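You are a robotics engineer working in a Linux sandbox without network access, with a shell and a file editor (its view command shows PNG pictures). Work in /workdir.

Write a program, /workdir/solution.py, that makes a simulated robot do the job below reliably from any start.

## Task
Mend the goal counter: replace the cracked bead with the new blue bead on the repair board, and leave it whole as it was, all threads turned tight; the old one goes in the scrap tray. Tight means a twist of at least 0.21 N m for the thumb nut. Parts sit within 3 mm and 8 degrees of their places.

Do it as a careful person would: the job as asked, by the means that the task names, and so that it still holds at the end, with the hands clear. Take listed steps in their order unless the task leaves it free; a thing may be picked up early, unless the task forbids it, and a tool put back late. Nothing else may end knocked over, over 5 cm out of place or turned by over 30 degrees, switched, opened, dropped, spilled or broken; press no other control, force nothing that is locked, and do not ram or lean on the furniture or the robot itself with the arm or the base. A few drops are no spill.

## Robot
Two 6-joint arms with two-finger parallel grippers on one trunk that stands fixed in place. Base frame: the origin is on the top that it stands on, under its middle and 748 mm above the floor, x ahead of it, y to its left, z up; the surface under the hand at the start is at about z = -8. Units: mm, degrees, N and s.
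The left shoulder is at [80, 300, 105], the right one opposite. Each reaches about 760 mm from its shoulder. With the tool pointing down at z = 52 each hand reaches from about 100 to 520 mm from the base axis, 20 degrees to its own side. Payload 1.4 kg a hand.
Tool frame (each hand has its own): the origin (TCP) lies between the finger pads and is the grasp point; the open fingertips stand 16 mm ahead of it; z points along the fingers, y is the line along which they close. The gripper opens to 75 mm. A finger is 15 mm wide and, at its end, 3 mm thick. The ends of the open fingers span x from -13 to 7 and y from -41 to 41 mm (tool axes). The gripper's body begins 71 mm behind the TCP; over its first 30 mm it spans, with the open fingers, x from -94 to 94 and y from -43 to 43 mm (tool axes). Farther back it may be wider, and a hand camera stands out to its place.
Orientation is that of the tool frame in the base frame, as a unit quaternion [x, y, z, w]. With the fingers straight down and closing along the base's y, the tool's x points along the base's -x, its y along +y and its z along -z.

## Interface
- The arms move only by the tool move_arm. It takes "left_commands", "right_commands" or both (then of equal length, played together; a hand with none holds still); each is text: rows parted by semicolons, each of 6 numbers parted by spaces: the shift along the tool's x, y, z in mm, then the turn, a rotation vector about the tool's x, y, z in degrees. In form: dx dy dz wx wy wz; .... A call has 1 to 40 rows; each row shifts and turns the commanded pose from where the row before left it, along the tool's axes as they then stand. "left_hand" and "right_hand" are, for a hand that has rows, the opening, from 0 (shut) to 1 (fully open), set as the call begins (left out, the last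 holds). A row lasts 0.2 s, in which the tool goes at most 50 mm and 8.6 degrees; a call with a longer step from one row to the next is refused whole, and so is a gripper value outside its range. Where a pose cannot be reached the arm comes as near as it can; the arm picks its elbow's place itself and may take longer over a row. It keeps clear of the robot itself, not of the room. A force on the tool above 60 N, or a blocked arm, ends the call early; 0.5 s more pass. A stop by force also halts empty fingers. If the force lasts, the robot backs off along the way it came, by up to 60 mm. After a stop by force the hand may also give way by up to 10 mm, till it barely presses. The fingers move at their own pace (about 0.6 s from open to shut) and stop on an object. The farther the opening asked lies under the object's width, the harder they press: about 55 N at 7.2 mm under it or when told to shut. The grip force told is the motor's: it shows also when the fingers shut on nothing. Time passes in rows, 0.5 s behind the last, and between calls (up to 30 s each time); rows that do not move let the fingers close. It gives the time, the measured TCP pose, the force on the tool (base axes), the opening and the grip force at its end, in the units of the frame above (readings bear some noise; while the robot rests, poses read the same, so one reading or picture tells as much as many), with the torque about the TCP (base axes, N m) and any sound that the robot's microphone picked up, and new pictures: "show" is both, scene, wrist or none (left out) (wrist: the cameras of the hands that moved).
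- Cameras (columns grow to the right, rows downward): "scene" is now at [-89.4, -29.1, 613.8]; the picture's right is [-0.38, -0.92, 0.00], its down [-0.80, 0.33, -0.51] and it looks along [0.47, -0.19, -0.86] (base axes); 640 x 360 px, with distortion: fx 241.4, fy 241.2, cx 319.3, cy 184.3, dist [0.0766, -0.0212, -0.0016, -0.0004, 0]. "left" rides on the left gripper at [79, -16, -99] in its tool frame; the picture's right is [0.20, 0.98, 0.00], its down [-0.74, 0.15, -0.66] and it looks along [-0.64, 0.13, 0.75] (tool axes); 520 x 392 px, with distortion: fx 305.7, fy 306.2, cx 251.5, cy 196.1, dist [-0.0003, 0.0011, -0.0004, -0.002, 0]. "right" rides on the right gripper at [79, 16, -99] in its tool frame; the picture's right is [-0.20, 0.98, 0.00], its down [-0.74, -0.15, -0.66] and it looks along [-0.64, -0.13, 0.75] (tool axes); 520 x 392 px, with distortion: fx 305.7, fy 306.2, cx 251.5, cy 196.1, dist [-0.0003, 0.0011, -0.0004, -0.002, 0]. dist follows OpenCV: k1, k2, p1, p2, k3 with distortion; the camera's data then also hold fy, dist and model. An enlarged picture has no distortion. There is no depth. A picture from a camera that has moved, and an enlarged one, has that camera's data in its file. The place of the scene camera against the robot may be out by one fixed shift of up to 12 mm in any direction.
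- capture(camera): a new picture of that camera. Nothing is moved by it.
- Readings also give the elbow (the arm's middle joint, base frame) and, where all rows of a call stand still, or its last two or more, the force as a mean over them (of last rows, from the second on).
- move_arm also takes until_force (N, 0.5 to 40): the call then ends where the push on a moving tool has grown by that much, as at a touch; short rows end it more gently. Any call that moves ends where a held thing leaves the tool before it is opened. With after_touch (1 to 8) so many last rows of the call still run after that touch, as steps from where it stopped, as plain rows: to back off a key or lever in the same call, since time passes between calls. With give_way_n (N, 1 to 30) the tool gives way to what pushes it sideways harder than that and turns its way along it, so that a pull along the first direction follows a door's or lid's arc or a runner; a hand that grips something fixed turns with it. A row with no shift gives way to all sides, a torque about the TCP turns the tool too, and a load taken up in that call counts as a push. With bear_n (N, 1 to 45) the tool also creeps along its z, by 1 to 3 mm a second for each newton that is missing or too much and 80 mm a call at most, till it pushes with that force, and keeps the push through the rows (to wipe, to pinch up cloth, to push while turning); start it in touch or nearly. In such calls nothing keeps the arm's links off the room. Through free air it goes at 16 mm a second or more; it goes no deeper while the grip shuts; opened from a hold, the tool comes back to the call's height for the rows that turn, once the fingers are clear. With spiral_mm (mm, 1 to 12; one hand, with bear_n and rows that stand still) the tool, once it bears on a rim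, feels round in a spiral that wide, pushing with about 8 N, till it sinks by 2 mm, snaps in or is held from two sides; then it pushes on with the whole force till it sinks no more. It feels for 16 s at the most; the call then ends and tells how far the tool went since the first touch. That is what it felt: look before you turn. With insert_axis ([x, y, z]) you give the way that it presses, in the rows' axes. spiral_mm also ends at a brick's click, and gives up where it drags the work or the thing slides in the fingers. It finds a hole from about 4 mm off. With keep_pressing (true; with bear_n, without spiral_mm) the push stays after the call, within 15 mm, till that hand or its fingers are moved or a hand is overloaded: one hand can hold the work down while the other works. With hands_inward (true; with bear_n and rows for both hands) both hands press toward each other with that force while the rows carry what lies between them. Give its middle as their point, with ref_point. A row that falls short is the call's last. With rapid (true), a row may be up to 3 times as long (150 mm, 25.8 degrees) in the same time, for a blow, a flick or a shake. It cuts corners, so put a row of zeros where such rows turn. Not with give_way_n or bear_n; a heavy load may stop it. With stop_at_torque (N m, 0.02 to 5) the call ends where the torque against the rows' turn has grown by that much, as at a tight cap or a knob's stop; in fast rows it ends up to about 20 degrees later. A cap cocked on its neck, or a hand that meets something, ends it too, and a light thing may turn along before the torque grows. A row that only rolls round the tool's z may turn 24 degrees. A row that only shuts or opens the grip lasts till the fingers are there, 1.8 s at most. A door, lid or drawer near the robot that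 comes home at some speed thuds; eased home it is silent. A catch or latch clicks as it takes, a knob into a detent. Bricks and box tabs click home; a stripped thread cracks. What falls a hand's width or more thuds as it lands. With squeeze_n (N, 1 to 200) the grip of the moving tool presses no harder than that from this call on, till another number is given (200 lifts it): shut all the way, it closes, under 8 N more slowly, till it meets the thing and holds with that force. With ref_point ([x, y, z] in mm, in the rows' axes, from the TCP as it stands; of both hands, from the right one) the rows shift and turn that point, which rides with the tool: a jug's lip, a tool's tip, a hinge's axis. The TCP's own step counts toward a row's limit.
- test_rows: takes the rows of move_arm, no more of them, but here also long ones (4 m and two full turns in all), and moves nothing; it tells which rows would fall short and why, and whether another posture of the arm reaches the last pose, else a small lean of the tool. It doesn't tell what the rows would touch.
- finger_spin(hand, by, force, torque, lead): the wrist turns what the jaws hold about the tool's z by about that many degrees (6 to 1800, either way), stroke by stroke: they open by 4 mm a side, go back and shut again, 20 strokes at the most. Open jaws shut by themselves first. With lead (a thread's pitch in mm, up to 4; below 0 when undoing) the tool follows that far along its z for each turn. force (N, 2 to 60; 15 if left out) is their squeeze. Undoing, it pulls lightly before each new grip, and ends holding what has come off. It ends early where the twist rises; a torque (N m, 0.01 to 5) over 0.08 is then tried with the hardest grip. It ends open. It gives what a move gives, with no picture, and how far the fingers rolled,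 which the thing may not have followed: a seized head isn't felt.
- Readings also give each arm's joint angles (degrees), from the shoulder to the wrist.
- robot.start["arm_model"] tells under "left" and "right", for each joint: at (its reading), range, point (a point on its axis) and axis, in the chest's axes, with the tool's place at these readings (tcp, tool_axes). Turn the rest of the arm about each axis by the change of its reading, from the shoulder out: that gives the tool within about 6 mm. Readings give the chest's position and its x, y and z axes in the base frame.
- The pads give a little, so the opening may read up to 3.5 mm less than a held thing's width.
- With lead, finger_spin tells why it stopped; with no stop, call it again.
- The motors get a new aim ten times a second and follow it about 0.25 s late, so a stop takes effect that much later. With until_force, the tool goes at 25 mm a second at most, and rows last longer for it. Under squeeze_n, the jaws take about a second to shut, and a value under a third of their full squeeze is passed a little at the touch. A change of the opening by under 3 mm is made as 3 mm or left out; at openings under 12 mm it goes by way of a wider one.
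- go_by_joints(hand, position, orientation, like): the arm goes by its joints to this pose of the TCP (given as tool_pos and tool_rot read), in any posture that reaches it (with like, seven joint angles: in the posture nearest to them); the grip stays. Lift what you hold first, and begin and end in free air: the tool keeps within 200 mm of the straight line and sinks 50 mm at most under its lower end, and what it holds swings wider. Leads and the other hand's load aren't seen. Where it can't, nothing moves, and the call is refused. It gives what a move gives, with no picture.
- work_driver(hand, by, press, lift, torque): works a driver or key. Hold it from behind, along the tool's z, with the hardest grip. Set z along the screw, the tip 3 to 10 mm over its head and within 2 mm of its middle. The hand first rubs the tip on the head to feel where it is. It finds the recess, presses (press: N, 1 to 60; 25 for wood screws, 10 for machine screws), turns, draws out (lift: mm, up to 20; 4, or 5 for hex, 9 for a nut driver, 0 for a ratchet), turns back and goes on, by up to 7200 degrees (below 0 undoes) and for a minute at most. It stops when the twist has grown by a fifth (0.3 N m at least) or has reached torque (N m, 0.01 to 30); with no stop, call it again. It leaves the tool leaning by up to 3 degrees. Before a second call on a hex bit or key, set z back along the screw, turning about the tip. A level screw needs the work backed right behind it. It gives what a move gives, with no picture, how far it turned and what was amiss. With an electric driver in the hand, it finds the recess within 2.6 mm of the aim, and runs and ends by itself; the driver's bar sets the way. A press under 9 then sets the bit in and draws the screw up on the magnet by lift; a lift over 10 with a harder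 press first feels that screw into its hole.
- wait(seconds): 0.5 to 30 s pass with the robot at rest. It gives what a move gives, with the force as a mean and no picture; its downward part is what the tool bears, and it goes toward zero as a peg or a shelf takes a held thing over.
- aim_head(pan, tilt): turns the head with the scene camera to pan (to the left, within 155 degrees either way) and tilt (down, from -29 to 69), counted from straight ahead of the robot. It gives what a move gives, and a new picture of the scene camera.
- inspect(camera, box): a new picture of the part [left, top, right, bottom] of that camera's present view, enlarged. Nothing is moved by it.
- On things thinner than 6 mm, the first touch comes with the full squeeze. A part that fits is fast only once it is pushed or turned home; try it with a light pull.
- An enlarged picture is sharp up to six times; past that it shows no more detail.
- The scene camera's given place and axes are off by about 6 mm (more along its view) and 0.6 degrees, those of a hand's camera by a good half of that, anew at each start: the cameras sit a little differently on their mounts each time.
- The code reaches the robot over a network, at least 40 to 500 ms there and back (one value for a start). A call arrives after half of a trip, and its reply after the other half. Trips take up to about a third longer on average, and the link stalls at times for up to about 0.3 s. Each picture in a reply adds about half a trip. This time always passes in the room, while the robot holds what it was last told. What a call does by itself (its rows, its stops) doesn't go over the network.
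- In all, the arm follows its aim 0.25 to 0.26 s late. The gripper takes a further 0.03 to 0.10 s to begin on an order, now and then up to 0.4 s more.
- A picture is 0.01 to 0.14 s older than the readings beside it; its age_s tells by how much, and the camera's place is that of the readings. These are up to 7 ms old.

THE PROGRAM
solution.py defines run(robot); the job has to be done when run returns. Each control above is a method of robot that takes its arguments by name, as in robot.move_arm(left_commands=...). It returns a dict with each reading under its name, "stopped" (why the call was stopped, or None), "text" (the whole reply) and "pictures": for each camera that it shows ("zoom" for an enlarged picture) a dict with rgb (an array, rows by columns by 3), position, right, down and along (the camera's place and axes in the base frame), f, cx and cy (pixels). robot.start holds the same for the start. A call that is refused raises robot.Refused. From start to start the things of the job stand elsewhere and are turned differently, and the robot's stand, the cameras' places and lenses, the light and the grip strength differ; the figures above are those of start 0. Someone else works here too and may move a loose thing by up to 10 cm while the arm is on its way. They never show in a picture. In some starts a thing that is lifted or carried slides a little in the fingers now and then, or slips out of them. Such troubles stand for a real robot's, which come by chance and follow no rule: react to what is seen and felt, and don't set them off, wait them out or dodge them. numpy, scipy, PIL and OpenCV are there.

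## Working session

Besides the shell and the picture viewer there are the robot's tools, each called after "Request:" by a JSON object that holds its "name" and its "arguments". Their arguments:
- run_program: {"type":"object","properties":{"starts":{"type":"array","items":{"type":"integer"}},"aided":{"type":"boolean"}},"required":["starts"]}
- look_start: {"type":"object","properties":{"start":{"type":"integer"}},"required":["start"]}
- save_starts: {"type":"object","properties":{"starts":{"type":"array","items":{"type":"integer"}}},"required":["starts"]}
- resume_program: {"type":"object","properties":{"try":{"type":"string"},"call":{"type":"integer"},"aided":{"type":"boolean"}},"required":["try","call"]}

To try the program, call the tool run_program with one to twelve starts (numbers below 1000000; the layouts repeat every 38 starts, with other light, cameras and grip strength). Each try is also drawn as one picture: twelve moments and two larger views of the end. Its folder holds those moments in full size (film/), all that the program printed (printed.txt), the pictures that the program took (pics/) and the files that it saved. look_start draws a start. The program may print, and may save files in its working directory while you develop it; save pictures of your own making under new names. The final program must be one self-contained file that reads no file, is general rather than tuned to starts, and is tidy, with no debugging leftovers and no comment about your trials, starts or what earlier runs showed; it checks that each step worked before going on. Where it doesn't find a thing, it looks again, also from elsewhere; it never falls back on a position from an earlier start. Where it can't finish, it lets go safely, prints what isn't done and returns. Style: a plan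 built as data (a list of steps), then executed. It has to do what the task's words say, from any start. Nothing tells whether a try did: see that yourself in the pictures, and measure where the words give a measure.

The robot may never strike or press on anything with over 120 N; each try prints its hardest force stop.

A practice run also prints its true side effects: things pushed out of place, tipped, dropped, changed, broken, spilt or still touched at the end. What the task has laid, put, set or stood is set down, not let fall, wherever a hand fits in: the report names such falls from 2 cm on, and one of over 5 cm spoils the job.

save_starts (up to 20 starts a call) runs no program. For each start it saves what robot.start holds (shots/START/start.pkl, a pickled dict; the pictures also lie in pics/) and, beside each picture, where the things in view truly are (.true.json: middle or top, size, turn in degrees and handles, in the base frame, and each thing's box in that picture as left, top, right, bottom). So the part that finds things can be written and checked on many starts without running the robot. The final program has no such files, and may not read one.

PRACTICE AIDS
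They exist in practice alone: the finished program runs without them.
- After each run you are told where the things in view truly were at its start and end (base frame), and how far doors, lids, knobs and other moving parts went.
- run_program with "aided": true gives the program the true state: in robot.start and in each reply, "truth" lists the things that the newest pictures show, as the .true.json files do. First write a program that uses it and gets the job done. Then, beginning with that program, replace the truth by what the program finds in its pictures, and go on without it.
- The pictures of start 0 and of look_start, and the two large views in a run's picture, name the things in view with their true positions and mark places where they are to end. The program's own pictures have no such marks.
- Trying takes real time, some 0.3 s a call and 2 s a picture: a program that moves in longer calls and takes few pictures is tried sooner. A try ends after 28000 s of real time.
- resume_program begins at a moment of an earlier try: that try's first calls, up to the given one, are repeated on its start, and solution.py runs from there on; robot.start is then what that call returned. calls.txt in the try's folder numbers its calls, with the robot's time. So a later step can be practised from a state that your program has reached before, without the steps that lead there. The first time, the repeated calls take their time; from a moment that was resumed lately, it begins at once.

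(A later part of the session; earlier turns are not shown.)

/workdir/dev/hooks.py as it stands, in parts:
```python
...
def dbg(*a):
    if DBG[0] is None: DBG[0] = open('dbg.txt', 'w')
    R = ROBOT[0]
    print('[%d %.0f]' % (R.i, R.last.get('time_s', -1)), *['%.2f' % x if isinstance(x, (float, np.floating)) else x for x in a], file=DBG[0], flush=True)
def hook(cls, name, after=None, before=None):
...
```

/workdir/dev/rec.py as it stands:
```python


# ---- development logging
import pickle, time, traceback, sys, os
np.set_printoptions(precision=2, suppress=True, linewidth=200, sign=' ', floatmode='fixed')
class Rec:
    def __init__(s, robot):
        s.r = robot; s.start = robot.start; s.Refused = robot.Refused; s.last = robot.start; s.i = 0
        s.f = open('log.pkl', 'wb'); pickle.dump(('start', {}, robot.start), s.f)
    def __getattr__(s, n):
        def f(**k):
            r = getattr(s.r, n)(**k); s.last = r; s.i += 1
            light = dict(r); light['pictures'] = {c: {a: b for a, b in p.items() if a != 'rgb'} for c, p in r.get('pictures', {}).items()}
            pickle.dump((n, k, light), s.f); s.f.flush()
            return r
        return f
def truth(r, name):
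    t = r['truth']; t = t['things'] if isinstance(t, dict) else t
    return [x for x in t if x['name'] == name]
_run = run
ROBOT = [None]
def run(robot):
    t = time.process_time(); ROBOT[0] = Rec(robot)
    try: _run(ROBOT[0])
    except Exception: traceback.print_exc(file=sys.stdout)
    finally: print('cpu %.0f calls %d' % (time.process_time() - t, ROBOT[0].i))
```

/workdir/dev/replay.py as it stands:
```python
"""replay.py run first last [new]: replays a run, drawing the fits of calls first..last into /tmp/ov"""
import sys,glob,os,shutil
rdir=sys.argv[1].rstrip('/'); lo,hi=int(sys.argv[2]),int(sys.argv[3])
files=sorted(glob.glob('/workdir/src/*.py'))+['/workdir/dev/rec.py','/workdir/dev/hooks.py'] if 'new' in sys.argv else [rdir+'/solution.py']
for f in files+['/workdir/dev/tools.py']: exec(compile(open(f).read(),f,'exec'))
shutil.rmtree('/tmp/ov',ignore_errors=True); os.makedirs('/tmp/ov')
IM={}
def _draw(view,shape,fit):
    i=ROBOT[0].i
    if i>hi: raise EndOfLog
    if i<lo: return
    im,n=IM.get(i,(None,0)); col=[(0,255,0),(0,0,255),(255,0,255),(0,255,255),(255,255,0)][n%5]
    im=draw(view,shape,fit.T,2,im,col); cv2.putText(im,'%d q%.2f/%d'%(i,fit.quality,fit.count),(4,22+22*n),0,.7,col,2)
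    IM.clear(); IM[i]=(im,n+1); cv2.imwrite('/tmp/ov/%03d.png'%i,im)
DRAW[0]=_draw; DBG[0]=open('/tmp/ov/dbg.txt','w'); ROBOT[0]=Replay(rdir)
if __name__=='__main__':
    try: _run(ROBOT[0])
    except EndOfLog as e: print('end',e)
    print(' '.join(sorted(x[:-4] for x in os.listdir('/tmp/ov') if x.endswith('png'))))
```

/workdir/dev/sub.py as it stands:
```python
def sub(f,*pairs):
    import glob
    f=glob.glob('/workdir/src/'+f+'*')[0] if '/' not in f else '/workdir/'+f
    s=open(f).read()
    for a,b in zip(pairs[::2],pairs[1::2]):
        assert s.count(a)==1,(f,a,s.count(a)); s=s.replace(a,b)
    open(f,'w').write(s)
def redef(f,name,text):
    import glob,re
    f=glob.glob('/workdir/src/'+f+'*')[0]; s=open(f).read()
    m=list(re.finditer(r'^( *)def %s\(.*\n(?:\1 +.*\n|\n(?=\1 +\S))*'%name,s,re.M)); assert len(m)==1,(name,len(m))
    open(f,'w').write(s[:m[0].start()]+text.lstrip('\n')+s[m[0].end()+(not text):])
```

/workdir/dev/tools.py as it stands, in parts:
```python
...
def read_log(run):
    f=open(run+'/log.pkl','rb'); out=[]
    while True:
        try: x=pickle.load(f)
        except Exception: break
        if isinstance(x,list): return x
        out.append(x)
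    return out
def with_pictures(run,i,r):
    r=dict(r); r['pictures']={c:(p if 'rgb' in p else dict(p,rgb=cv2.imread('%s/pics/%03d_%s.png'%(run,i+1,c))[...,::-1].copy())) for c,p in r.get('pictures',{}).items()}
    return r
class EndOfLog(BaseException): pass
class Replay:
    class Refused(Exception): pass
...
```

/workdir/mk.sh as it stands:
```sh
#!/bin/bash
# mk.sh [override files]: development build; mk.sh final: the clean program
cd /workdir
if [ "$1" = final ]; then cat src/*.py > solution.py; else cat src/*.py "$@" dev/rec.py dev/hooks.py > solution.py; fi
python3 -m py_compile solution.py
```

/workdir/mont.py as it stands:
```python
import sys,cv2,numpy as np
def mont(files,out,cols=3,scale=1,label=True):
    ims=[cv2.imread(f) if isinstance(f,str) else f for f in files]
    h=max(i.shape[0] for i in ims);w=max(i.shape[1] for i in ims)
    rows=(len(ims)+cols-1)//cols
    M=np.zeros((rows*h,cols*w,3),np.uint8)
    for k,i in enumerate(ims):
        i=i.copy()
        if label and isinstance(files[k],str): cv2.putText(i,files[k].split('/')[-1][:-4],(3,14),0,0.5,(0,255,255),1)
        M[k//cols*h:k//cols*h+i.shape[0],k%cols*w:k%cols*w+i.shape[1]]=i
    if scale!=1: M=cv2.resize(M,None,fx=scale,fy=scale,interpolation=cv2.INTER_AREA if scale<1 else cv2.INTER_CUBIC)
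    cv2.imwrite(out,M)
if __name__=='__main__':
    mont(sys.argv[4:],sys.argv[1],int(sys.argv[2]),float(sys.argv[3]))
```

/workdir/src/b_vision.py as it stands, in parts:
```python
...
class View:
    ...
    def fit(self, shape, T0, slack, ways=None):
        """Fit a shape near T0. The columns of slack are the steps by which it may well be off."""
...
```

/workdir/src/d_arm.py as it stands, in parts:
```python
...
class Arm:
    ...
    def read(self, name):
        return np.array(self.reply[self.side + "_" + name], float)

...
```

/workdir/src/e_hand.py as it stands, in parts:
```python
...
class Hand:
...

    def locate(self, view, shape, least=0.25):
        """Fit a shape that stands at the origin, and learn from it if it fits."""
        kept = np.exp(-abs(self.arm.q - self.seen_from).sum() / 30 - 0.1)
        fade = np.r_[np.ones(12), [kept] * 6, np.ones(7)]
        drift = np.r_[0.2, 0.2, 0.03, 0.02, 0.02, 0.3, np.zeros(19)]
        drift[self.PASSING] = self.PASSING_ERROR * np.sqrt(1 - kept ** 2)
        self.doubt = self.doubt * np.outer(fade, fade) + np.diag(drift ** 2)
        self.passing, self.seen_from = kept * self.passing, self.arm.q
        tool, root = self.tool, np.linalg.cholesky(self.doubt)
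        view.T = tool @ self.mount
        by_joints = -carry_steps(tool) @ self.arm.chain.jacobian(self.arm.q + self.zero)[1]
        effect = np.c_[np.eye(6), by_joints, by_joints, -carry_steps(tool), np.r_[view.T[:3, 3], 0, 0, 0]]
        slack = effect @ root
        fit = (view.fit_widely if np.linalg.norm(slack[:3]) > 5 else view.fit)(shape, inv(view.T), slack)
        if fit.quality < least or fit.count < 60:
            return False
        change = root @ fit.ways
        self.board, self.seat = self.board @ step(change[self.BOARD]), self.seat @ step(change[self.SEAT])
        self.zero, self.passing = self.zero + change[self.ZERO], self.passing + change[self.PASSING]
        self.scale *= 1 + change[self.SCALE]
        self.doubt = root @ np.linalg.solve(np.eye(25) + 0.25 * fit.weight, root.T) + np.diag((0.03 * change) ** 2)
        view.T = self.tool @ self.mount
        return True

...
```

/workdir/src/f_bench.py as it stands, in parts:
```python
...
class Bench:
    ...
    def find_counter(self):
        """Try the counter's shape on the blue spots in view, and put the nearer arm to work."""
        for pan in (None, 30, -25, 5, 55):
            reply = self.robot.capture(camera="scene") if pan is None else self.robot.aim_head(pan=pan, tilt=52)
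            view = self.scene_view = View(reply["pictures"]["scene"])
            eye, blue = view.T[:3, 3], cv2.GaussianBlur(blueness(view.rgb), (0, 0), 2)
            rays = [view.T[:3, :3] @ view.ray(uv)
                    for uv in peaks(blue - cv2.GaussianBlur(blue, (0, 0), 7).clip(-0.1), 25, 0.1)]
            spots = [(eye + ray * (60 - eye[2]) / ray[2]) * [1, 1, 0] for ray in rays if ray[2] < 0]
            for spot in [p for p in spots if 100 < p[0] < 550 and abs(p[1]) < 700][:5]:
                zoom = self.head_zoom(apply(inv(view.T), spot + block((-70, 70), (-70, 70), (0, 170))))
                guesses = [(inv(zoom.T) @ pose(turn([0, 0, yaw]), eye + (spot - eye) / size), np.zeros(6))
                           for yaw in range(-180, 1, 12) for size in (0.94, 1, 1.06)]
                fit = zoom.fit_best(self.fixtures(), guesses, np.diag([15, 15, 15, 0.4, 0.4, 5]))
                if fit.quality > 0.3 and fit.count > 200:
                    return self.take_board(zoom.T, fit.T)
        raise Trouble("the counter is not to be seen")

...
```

View /tmp/a.png

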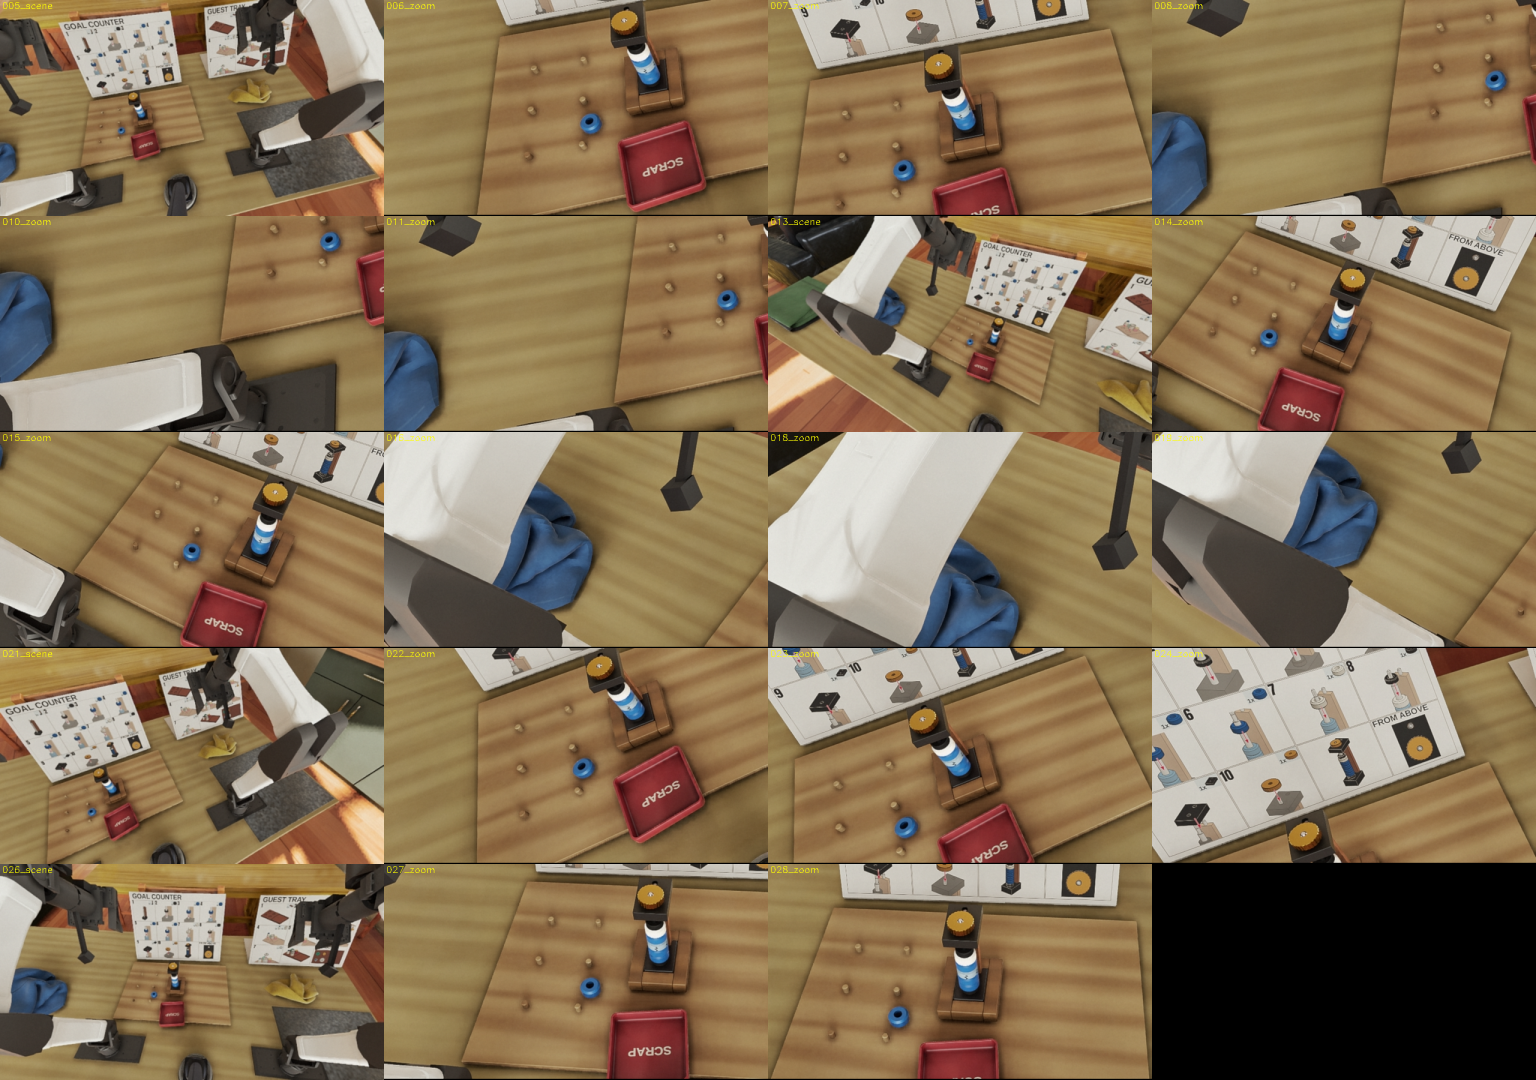

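```bash
cd /workdir && python3 - <<'E'
exec(open('/workdir/dev/sub.py').read())
sub('dev/tools.py',"""        out.append(x)
    return out
""","""        out.append(x)
    files=sorted((f for f in glob.glob(run+'/pics/*.png') if '/000_' not in f),key=lambda f:int(os.path.basename(f).split('_')[0]))
    for x in out[1:]:
        for c,p in x[2].get('pictures',{}).items():
            if files: p['file']=files.pop(0); assert c in p['file'],p['file']
    return out
""","cv2.imread('%s/pics/%03d_%s.png'%(run,i+1,c))","cv2.imread(p['file'])")
E
python3 dev/replay.py runs/015_start3 0 100; cd /tmp/ov; python3 /workdir/mont.py /tmp/a.png 2 0.7 005.png 011.png 017.png 021.png 024.png 032.png
```

```text
scale 0.987 bead [-88.17 -39.86  -0.01] tray [   0.13 -121.88    7.04] ['bl', 'bl', 'cr', 'bl', 'wh']
The counter is mended.
004 005 006 007 008 010 011 012 013 014 016 017 018 020 021 023 024 026 028 030 032 033 035 036
```

View /tmp/a.png

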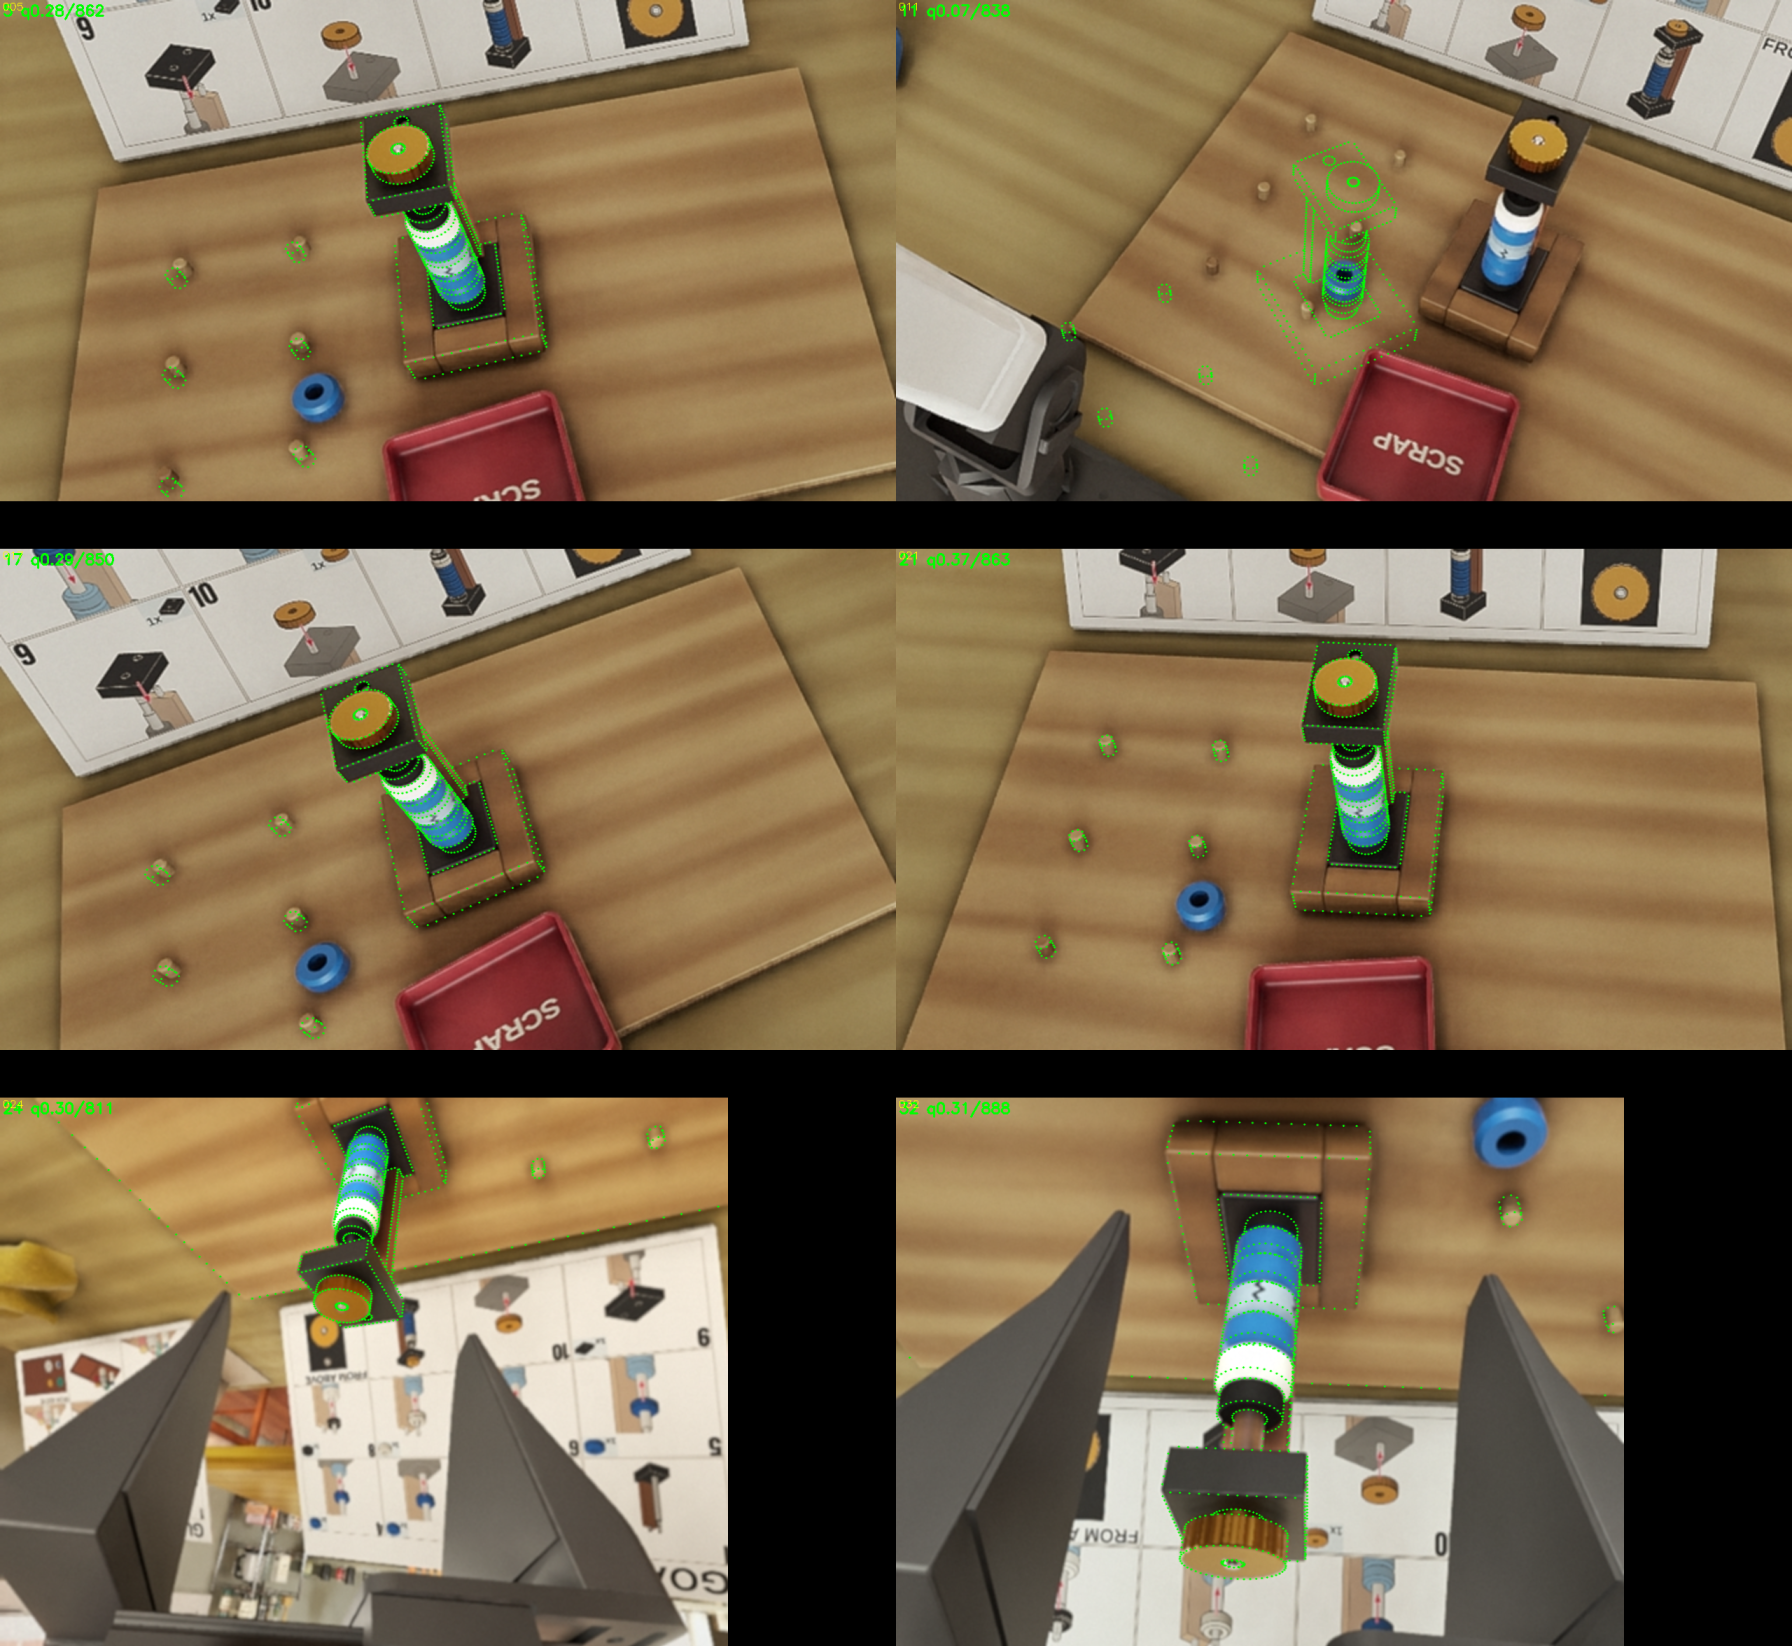

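```bash
cd /workdir && python3 - <<'E'
exec(open('/workdir/dev/sub.py').read())
sub('f',"if fit.quality > 0.3 and fit.count > 200:","if fit.quality > 0.22 and fit.count > 200:")
sub('e',"def locate(self, view, shape, least=0.25):","def locate(self, view, shape):","if fit.quality < least or fit.count < 60:","if fit.quality < 0.15 or fit.count < 60:")
E
sed -i "s/R.last.get('time_s', -1)/TIME(R)/" dev/hooks.py; cat >> dev/hooks.py <<'E'
_T = [0]
def TIME(R): _T[0] = R.last.get('time_s', _T[0]); return _T[0]
E
cat > dev/o_try.py <<'E'

ATTEMPTS = 3
E
./mk.sh dev/o_try.py
```

```text
(no output)
```

Request:
{"name": "run_program", "arguments": {"starts": [0,4,9,3], "aided": true}}

```text
start 0: the program ran to its end; ended at 298 s after 77 calls; force stops 0; side effects: sc frame was pushed out of place; sc nut is still touched; picture: runs/016_start0/film.png
truly, at the start (base frame, mm): blue bead middle [323.0, -203.0, 37.0], turned -43.0 degrees; blue bead middle [323.0, -203.0, 50.0], turned -43.0 degrees; blue bead middle [157.0, -182.0, 7.0], turned 107.0 degrees; blue bead middle [323.0, -203.0, 77.0], turned -43.0 degrees; white bead middle [323.0, -203.0, 90.0], turned -43.0 degrees; rubber bumper middle [323.0, -203.0, 101.0], turned -43.0 degrees; end bracket middle [329.0, -196.0, 131.0], turned -43.0 degrees; thumb nut middle [323.0, -203.0, 144.0], turned -43.0 degrees; cracked bead middle [323.0, -203.0, 63.0], turned -43.0 degrees; scrap top [409.0, -321.0, 5.0], turned -43.0 degrees; scrap tray middle [409.0, -321.0, 12.0], turned -43.0 degrees; counter frame middle [328.0, -197.0, 76.0], turned -43.0 degrees; repair board middle [323.0, -203.0, 6.0], turned -43.0 degrees; goal counter leaflet middle [500.0, -11.0, 125.0], turned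 -44.0 degrees; linen napkin middle [720.0, -541.0, 9.0], its own corners [[724.0, -515.0, -7.0], [807.0, -569.0, -5.0], [817.0, -550.0, 13.0], [631.0, -441.0, -7.0]], 28% lying open
truly, at the end (base frame, mm): rubber bumper middle [194.0, -312.0, 180.0], turned -102.0 degrees; blue bead middle [201.0, -311.0, 189.0], turned -102.0 degrees; blue bead middle [208.0, -310.0, 199.0], turned -102.0 degrees; blue bead middle [157.0, -182.0, 7.0], turned 107.0 degrees; blue bead middle [224.0, -309.0, 221.0], turned -102.0 degrees; white bead middle [232.0, -308.0, 232.0], turned -102.0 degrees; rubber bumper middle [239.0, -307.0, 241.0], turned -102.0 degrees; end bracket middle [263.0, -308.0, 260.0], turned -101.0 degrees; thumb nut middle [267.0, -304.0, 280.0], turned -76.0 degrees; cracked bead middle [216.0, -309.0, 210.0], turned -102.0 degrees; scrap top [475.0, -341.0, 5.0], turned -30.0 degrees; counter frame middle [229.0, -311.0, 216.0], turned -102.0 degrees; repair board middle [323.0, -203.0, 6.0], turned -43.0 degrees; scrap tray middle [475.0, -341.0, 12.0], turned -30.0 degrees; goal counter leaflet middle [500.0, -11.0, 125.0], turned -44.0 degrees
Trying to undo the thumb nut: the arm stopped: stopped in row 29 (right hand): the arm was blocked; the commanded pose is now the measured one.
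Trying to undo the thumb nut: there is no place to set the thumb nut down.
Trying to undo the thumb nut: there is no place to set the thumb nut down.
While letting go: there is no place to set the thumb nut down
Not done: undo the thumb nut; take off the end bracket; take off the bumper; take off the white bead; take off the blue bead; put the cracked bead in the scrap tray; put on the new bead; put on the blue bead; put on the white bead; put on the bumper; put on the end bracket; run the thumb nut down; tighten the thumb nut; look the counter over; take the hand away.
cpu 13 calls 77

start 4: the program ran to its end; ended at 1145 s after 462 calls; force stops 0; side effects: none; picture: runs/016_start4/film.png
truly, at the start (base frame, mm): blue bead middle [344.0, 190.0, 39.0], turned -91.0 degrees; blue bead middle [344.0, 190.0, 52.0], turned -91.0 degrees; blue bead middle [301.0, 293.0, 10.0], turned -57.0 degrees; blue bead middle [344.0, 190.0, 78.0], turned -91.0 degrees; white bead middle [344.0, 190.0, 91.0], turned -91.0 degrees; rubber bumper middle [344.0, 190.0, 102.0], turned -91.0 degrees; end bracket middle [353.0, 190.0, 132.0], turned -91.0 degrees; thumb nut middle [344.0, 190.0, 144.0], turned -91.0 degrees; cracked bead middle [344.0, 190.0, 65.0], turned -91.0 degrees; scrap top [314.0, 49.0, 7.0], turned -91.0 degrees; linen napkin middle [357.0, -332.0, 11.0], its own corners [[379.0, -318.0, -5.0], [394.0, -416.0, -2.0], [415.0, -410.0, 16.0], [372.0, -199.0, -5.0]], 28% lying open; counter frame middle [352.0, 190.0, 77.0], turned -91.0 degrees; repair board middle [344.0, 190.0, 8.0], turned -91.0 degrees; guest tray leaflet middle [605.0, -364.0, 127.0], turned -91.0 degrees; goal counter leaflet middle [607.0, 199.0, 127.0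], turned -92.0 degrees; scrap tray middle [314.0, 49.0, 13.0], turned -91.0 degrees
truly, at the end (base frame, mm): rubber bumper middle [344.0, 190.0, 28.0], turned -93.0 degrees; blue bead middle [344.0, 190.0, 39.0], turned -93.0 degrees; blue bead middle [344.0, 190.0, 52.0], turned -93.0 degrees; blue bead middle [344.0, 190.0, 65.0], turned -67.0 degrees; blue bead middle [344.0, 190.0, 78.0], turned -90.0 degrees; white bead middle [344.0, 190.0, 91.0], turned -94.0 degrees; rubber bumper middle [344.0, 190.0, 102.0], turned -75.0 degrees; end bracket middle [353.0, 189.0, 132.0], turned -92.0 degrees; thumb nut middle [344.0, 190.0, 144.0], turned 66.0 degrees; cracked bead middle [314.0, 50.0, 14.0], turned -133.0 degrees; scrap top [314.0, 50.0, 7.0], turned -91.0 degrees; counter frame middle [352.0, 190.0, 77.0], turned -92.0 degrees; linen napkin middle [357.0, -332.0, 11.0], its own corners [[379.0, -318.0, -5.0], [394.0, -416.0, -2.0], [415.0, -410.0, 16.0], [372.0, -199.0, -5.0]], 28% lying open; repair board middle [344.0, 190.0, 8.0], turned -91.0 degrees; guest tray leaflet middle [605.0, -364.0, 127.0], turned -91.0 degrees; goal counter leaflet middle [607.0, 199.0, 127.0], turned -92.0 degrees
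Trying to take off the end bracket: the arm stopped: stopped in row 10 (left hand): the held thing left the tool; the commanded pose is now the measured one.
Trying to put on the end bracket: the end bracket doesn't go on.
Trying to put on the end bracket: the end bracket doesn't go on.
The counter is mended.
cpu 28 calls 462

start 9: the program ran to its end; ended at 378 s after 141 calls; force stops 0; side effects: none; picture: runs/016_start9/film.png
truly, at the start (base frame, mm): blue bead middle [333.0, 326.0, 42.0], turned -92.0 degrees; blue bead middle [333.0, 326.0, 57.0], turned -92.0 degrees; blue bead middle [358.0, 440.0, 10.0], turned -74.0 degrees; blue bead middle [333.0, 326.0, 86.0], turned -92.0 degrees; white bead middle [333.0, 326.0, 101.0], turned -92.0 degrees; rubber bumper middle [333.0, 326.0, 112.0], turned -92.0 degrees; end bracket middle [342.0, 326.0, 146.0], turned -92.0 degrees; thumb nut middle [333.0, 326.0, 160.0], turned -92.0 degrees; cracked bead middle [333.0, 326.0, 71.0], turned -92.0 degrees; scrap top [295.0, 171.0, 7.0], turned -92.0 degrees; counter frame middle [341.0, 326.0, 85.0], turned -92.0 degrees; repair board middle [333.0, 326.0, 9.0], turned -92.0 degrees; linen napkin middle [333.0, -196.0, 10.0], its own corners [[356.0, -182.0, -6.0], [369.0, -280.0, -4.0], [389.0, -276.0, 14.0], [351.0, -63.0, -6.0]], 28% lying open; guest tray leaflet middle [580.0, -234.0, 126.0], turned -92.0 degrees; scrap tray middle [295.0, 171.0, 13.0], turned -92.0 degrees; goal counter leaflet middle [602.0, 315.0, 126.0], turned -92.0 degrees
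truly, at the end (base frame, mm): rubber bumper middle [354.0, 332.0, 30.0], turned -92.0 degrees; blue bead middle [354.0, 332.0, 42.0], turned -92.0 degrees; blue bead middle [354.0, 332.0, 57.0], turned -92.0 degrees; blue bead middle [381.0, 445.0, 10.0], turned -74.0 degrees; blue bead middle [354.0, 332.0, 86.0], turned -92.0 degrees; white bead middle [354.0, 332.0, 101.0], turned -92.0 degrees; rubber bumper middle [354.0, 331.0, 113.0], turned -92.0 degrees; end bracket middle [363.0, 331.0, 146.0], turned -93.0 degrees; thumb nut middle [320.0, 467.0, 10.0], turned -129.0 degrees; cracked bead middle [354.0, 332.0, 71.0], turned -92.0 degrees; scrap top [315.0, 177.0, 7.0], turned -93.0 degrees; counter frame middle [362.0, 331.0, 85.0], turned -93.0 degrees; repair board middle [354.0, 332.0, 9.0], turned -93.0 degrees; linen napkin middle [333.0, -196.0, 10.0], its own corners [[356.0, -182.0, -6.0], [369.0, -280.0, -4.0], [389.0, -276.0, 14.0], [351.0, -63.0, -6.0]], 28% lying open; scrap tray middle [315.0, 177.0, 13.0], turned -93.0 degrees; goal counter leaflet middle [606.0, 315.0, 126.0], turned -93.0 degrees
Trying to undo the thumb nut: the arm stopped: stopped in row 12 (left hand): the held thing left the tool; the commanded pose is now the measured one.
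Trying to take off the end bracket: the fingers missed the end bracket.
Trying to take off the end bracket: the end bracket is not in its place.
Trying to take off the bumper: the counter is not as it should be.
Trying to take off the bumper: the bumper is not to be made out in the fingers.
Trying to take off the bumper: there is no free way.
While letting go: the bumper is not to be made out in the fingers
Not done: take off the bumper; take off the white bead; take off the blue bead; put the cracked bead in the scrap tray; put on the new bead; put on the blue bead; put on the white bead; put on the bumper; put on the end bracket; run the thumb nut down; tighten the thumb nut; look the counter over; take the hand away.
cpu 21 calls 141

start 3: the program ran to its end; ended at 1141 s after 535 calls; force stops 0; side effects: none; picture: runs/016_start3/film.png
truly, at the start (base frame, mm): blue bead middle [312.0, 108.0, 42.0], turned -89.0 degrees; blue bead middle [312.0, 108.0, 56.0], turned -89.0 degrees; blue bead middle [270.0, 195.0, 12.0], turned -79.0 degrees; blue bead middle [312.0, 108.0, 84.0], turned -89.0 degrees; white bead middle [312.0, 108.0, 98.0], turned -89.0 degrees; rubber bumper middle [312.0, 108.0, 109.0], turned -89.0 degrees; end bracket middle [322.0, 109.0, 141.0], turned -89.0 degrees; thumb nut middle [312.0, 108.0, 154.0], turned -89.0 degrees; cracked bead middle [312.0, 108.0, 70.0], turned -89.0 degrees; scrap top [189.0, 105.0, 9.0], turned 98.0 degrees; linen napkin middle [346.0, -412.0, 13.0], its own corners [[367.0, -397.0, -3.0], [386.0, -494.0, -1.0], [407.0, -488.0, 17.0], [355.0, -279.0, -3.0]], 28% lying open; counter frame middle [320.0, 109.0, 83.0], turned -89.0 degrees; repair board middle [312.0,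 108.0, 11.0], turned -89.0 degrees; guest tray leaflet middle [594.0, -435.0, 129.0], turned -89.0 degrees; goal counter leaflet middle [585.0, 128.0, 129.0], turned -87.0 degrees; scrap tray middle [189.0, 105.0, 16.0], turned 98.0 degrees
truly, at the end (base frame, mm): rubber bumper middle [312.0, 109.0, 31.0], turned -90.0 degrees; blue bead middle [312.0, 109.0, 42.0], turned -90.0 degrees; blue bead middle [312.0, 109.0, 56.0], turned -90.0 degrees; blue bead middle [312.0, 108.0, 70.0], turned -62.0 degrees; blue bead middle [312.0, 108.0, 84.0], turned -88.0 degrees; white bead middle [312.0, 108.0, 98.0], turned -89.0 degrees; rubber bumper middle [313.0, 108.0, 109.0], turned -76.0 degrees; end bracket middle [321.0, 109.0, 141.0], turned -90.0 degrees; thumb nut middle [312.0, 109.0, 154.0], turned 120.0 degrees; cracked bead middle [194.0, 101.0, 16.0], turned -179.0 degrees; scrap top [191.0, 101.0, 9.0], turned 98.0 degrees; linen napkin middle [346.0, -412.0, 13.0], its own corners [[367.0, -397.0, -3.0], [386.0, -494.0, -1.0], [407.0, -488.0, 17.0], [355.0, -279.0, -3.0]], 28% lying open; counter frame middle [320.0, 109.0, 83.0], turned -90.0 degrees; repair board middle [312.0, 109.0, 11.0], turned -89.0 degrees; guest tray leaflet middle [594.0, -435.0, 129.0], turned -89.0 degrees; scrap tray middle [191.0, 101.0, 16.0], turned 98.0 degrees
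Trying to run the thumb nut down: the thumb nut is not where it was.
The counter is mended.
cpu 24 calls 535
```

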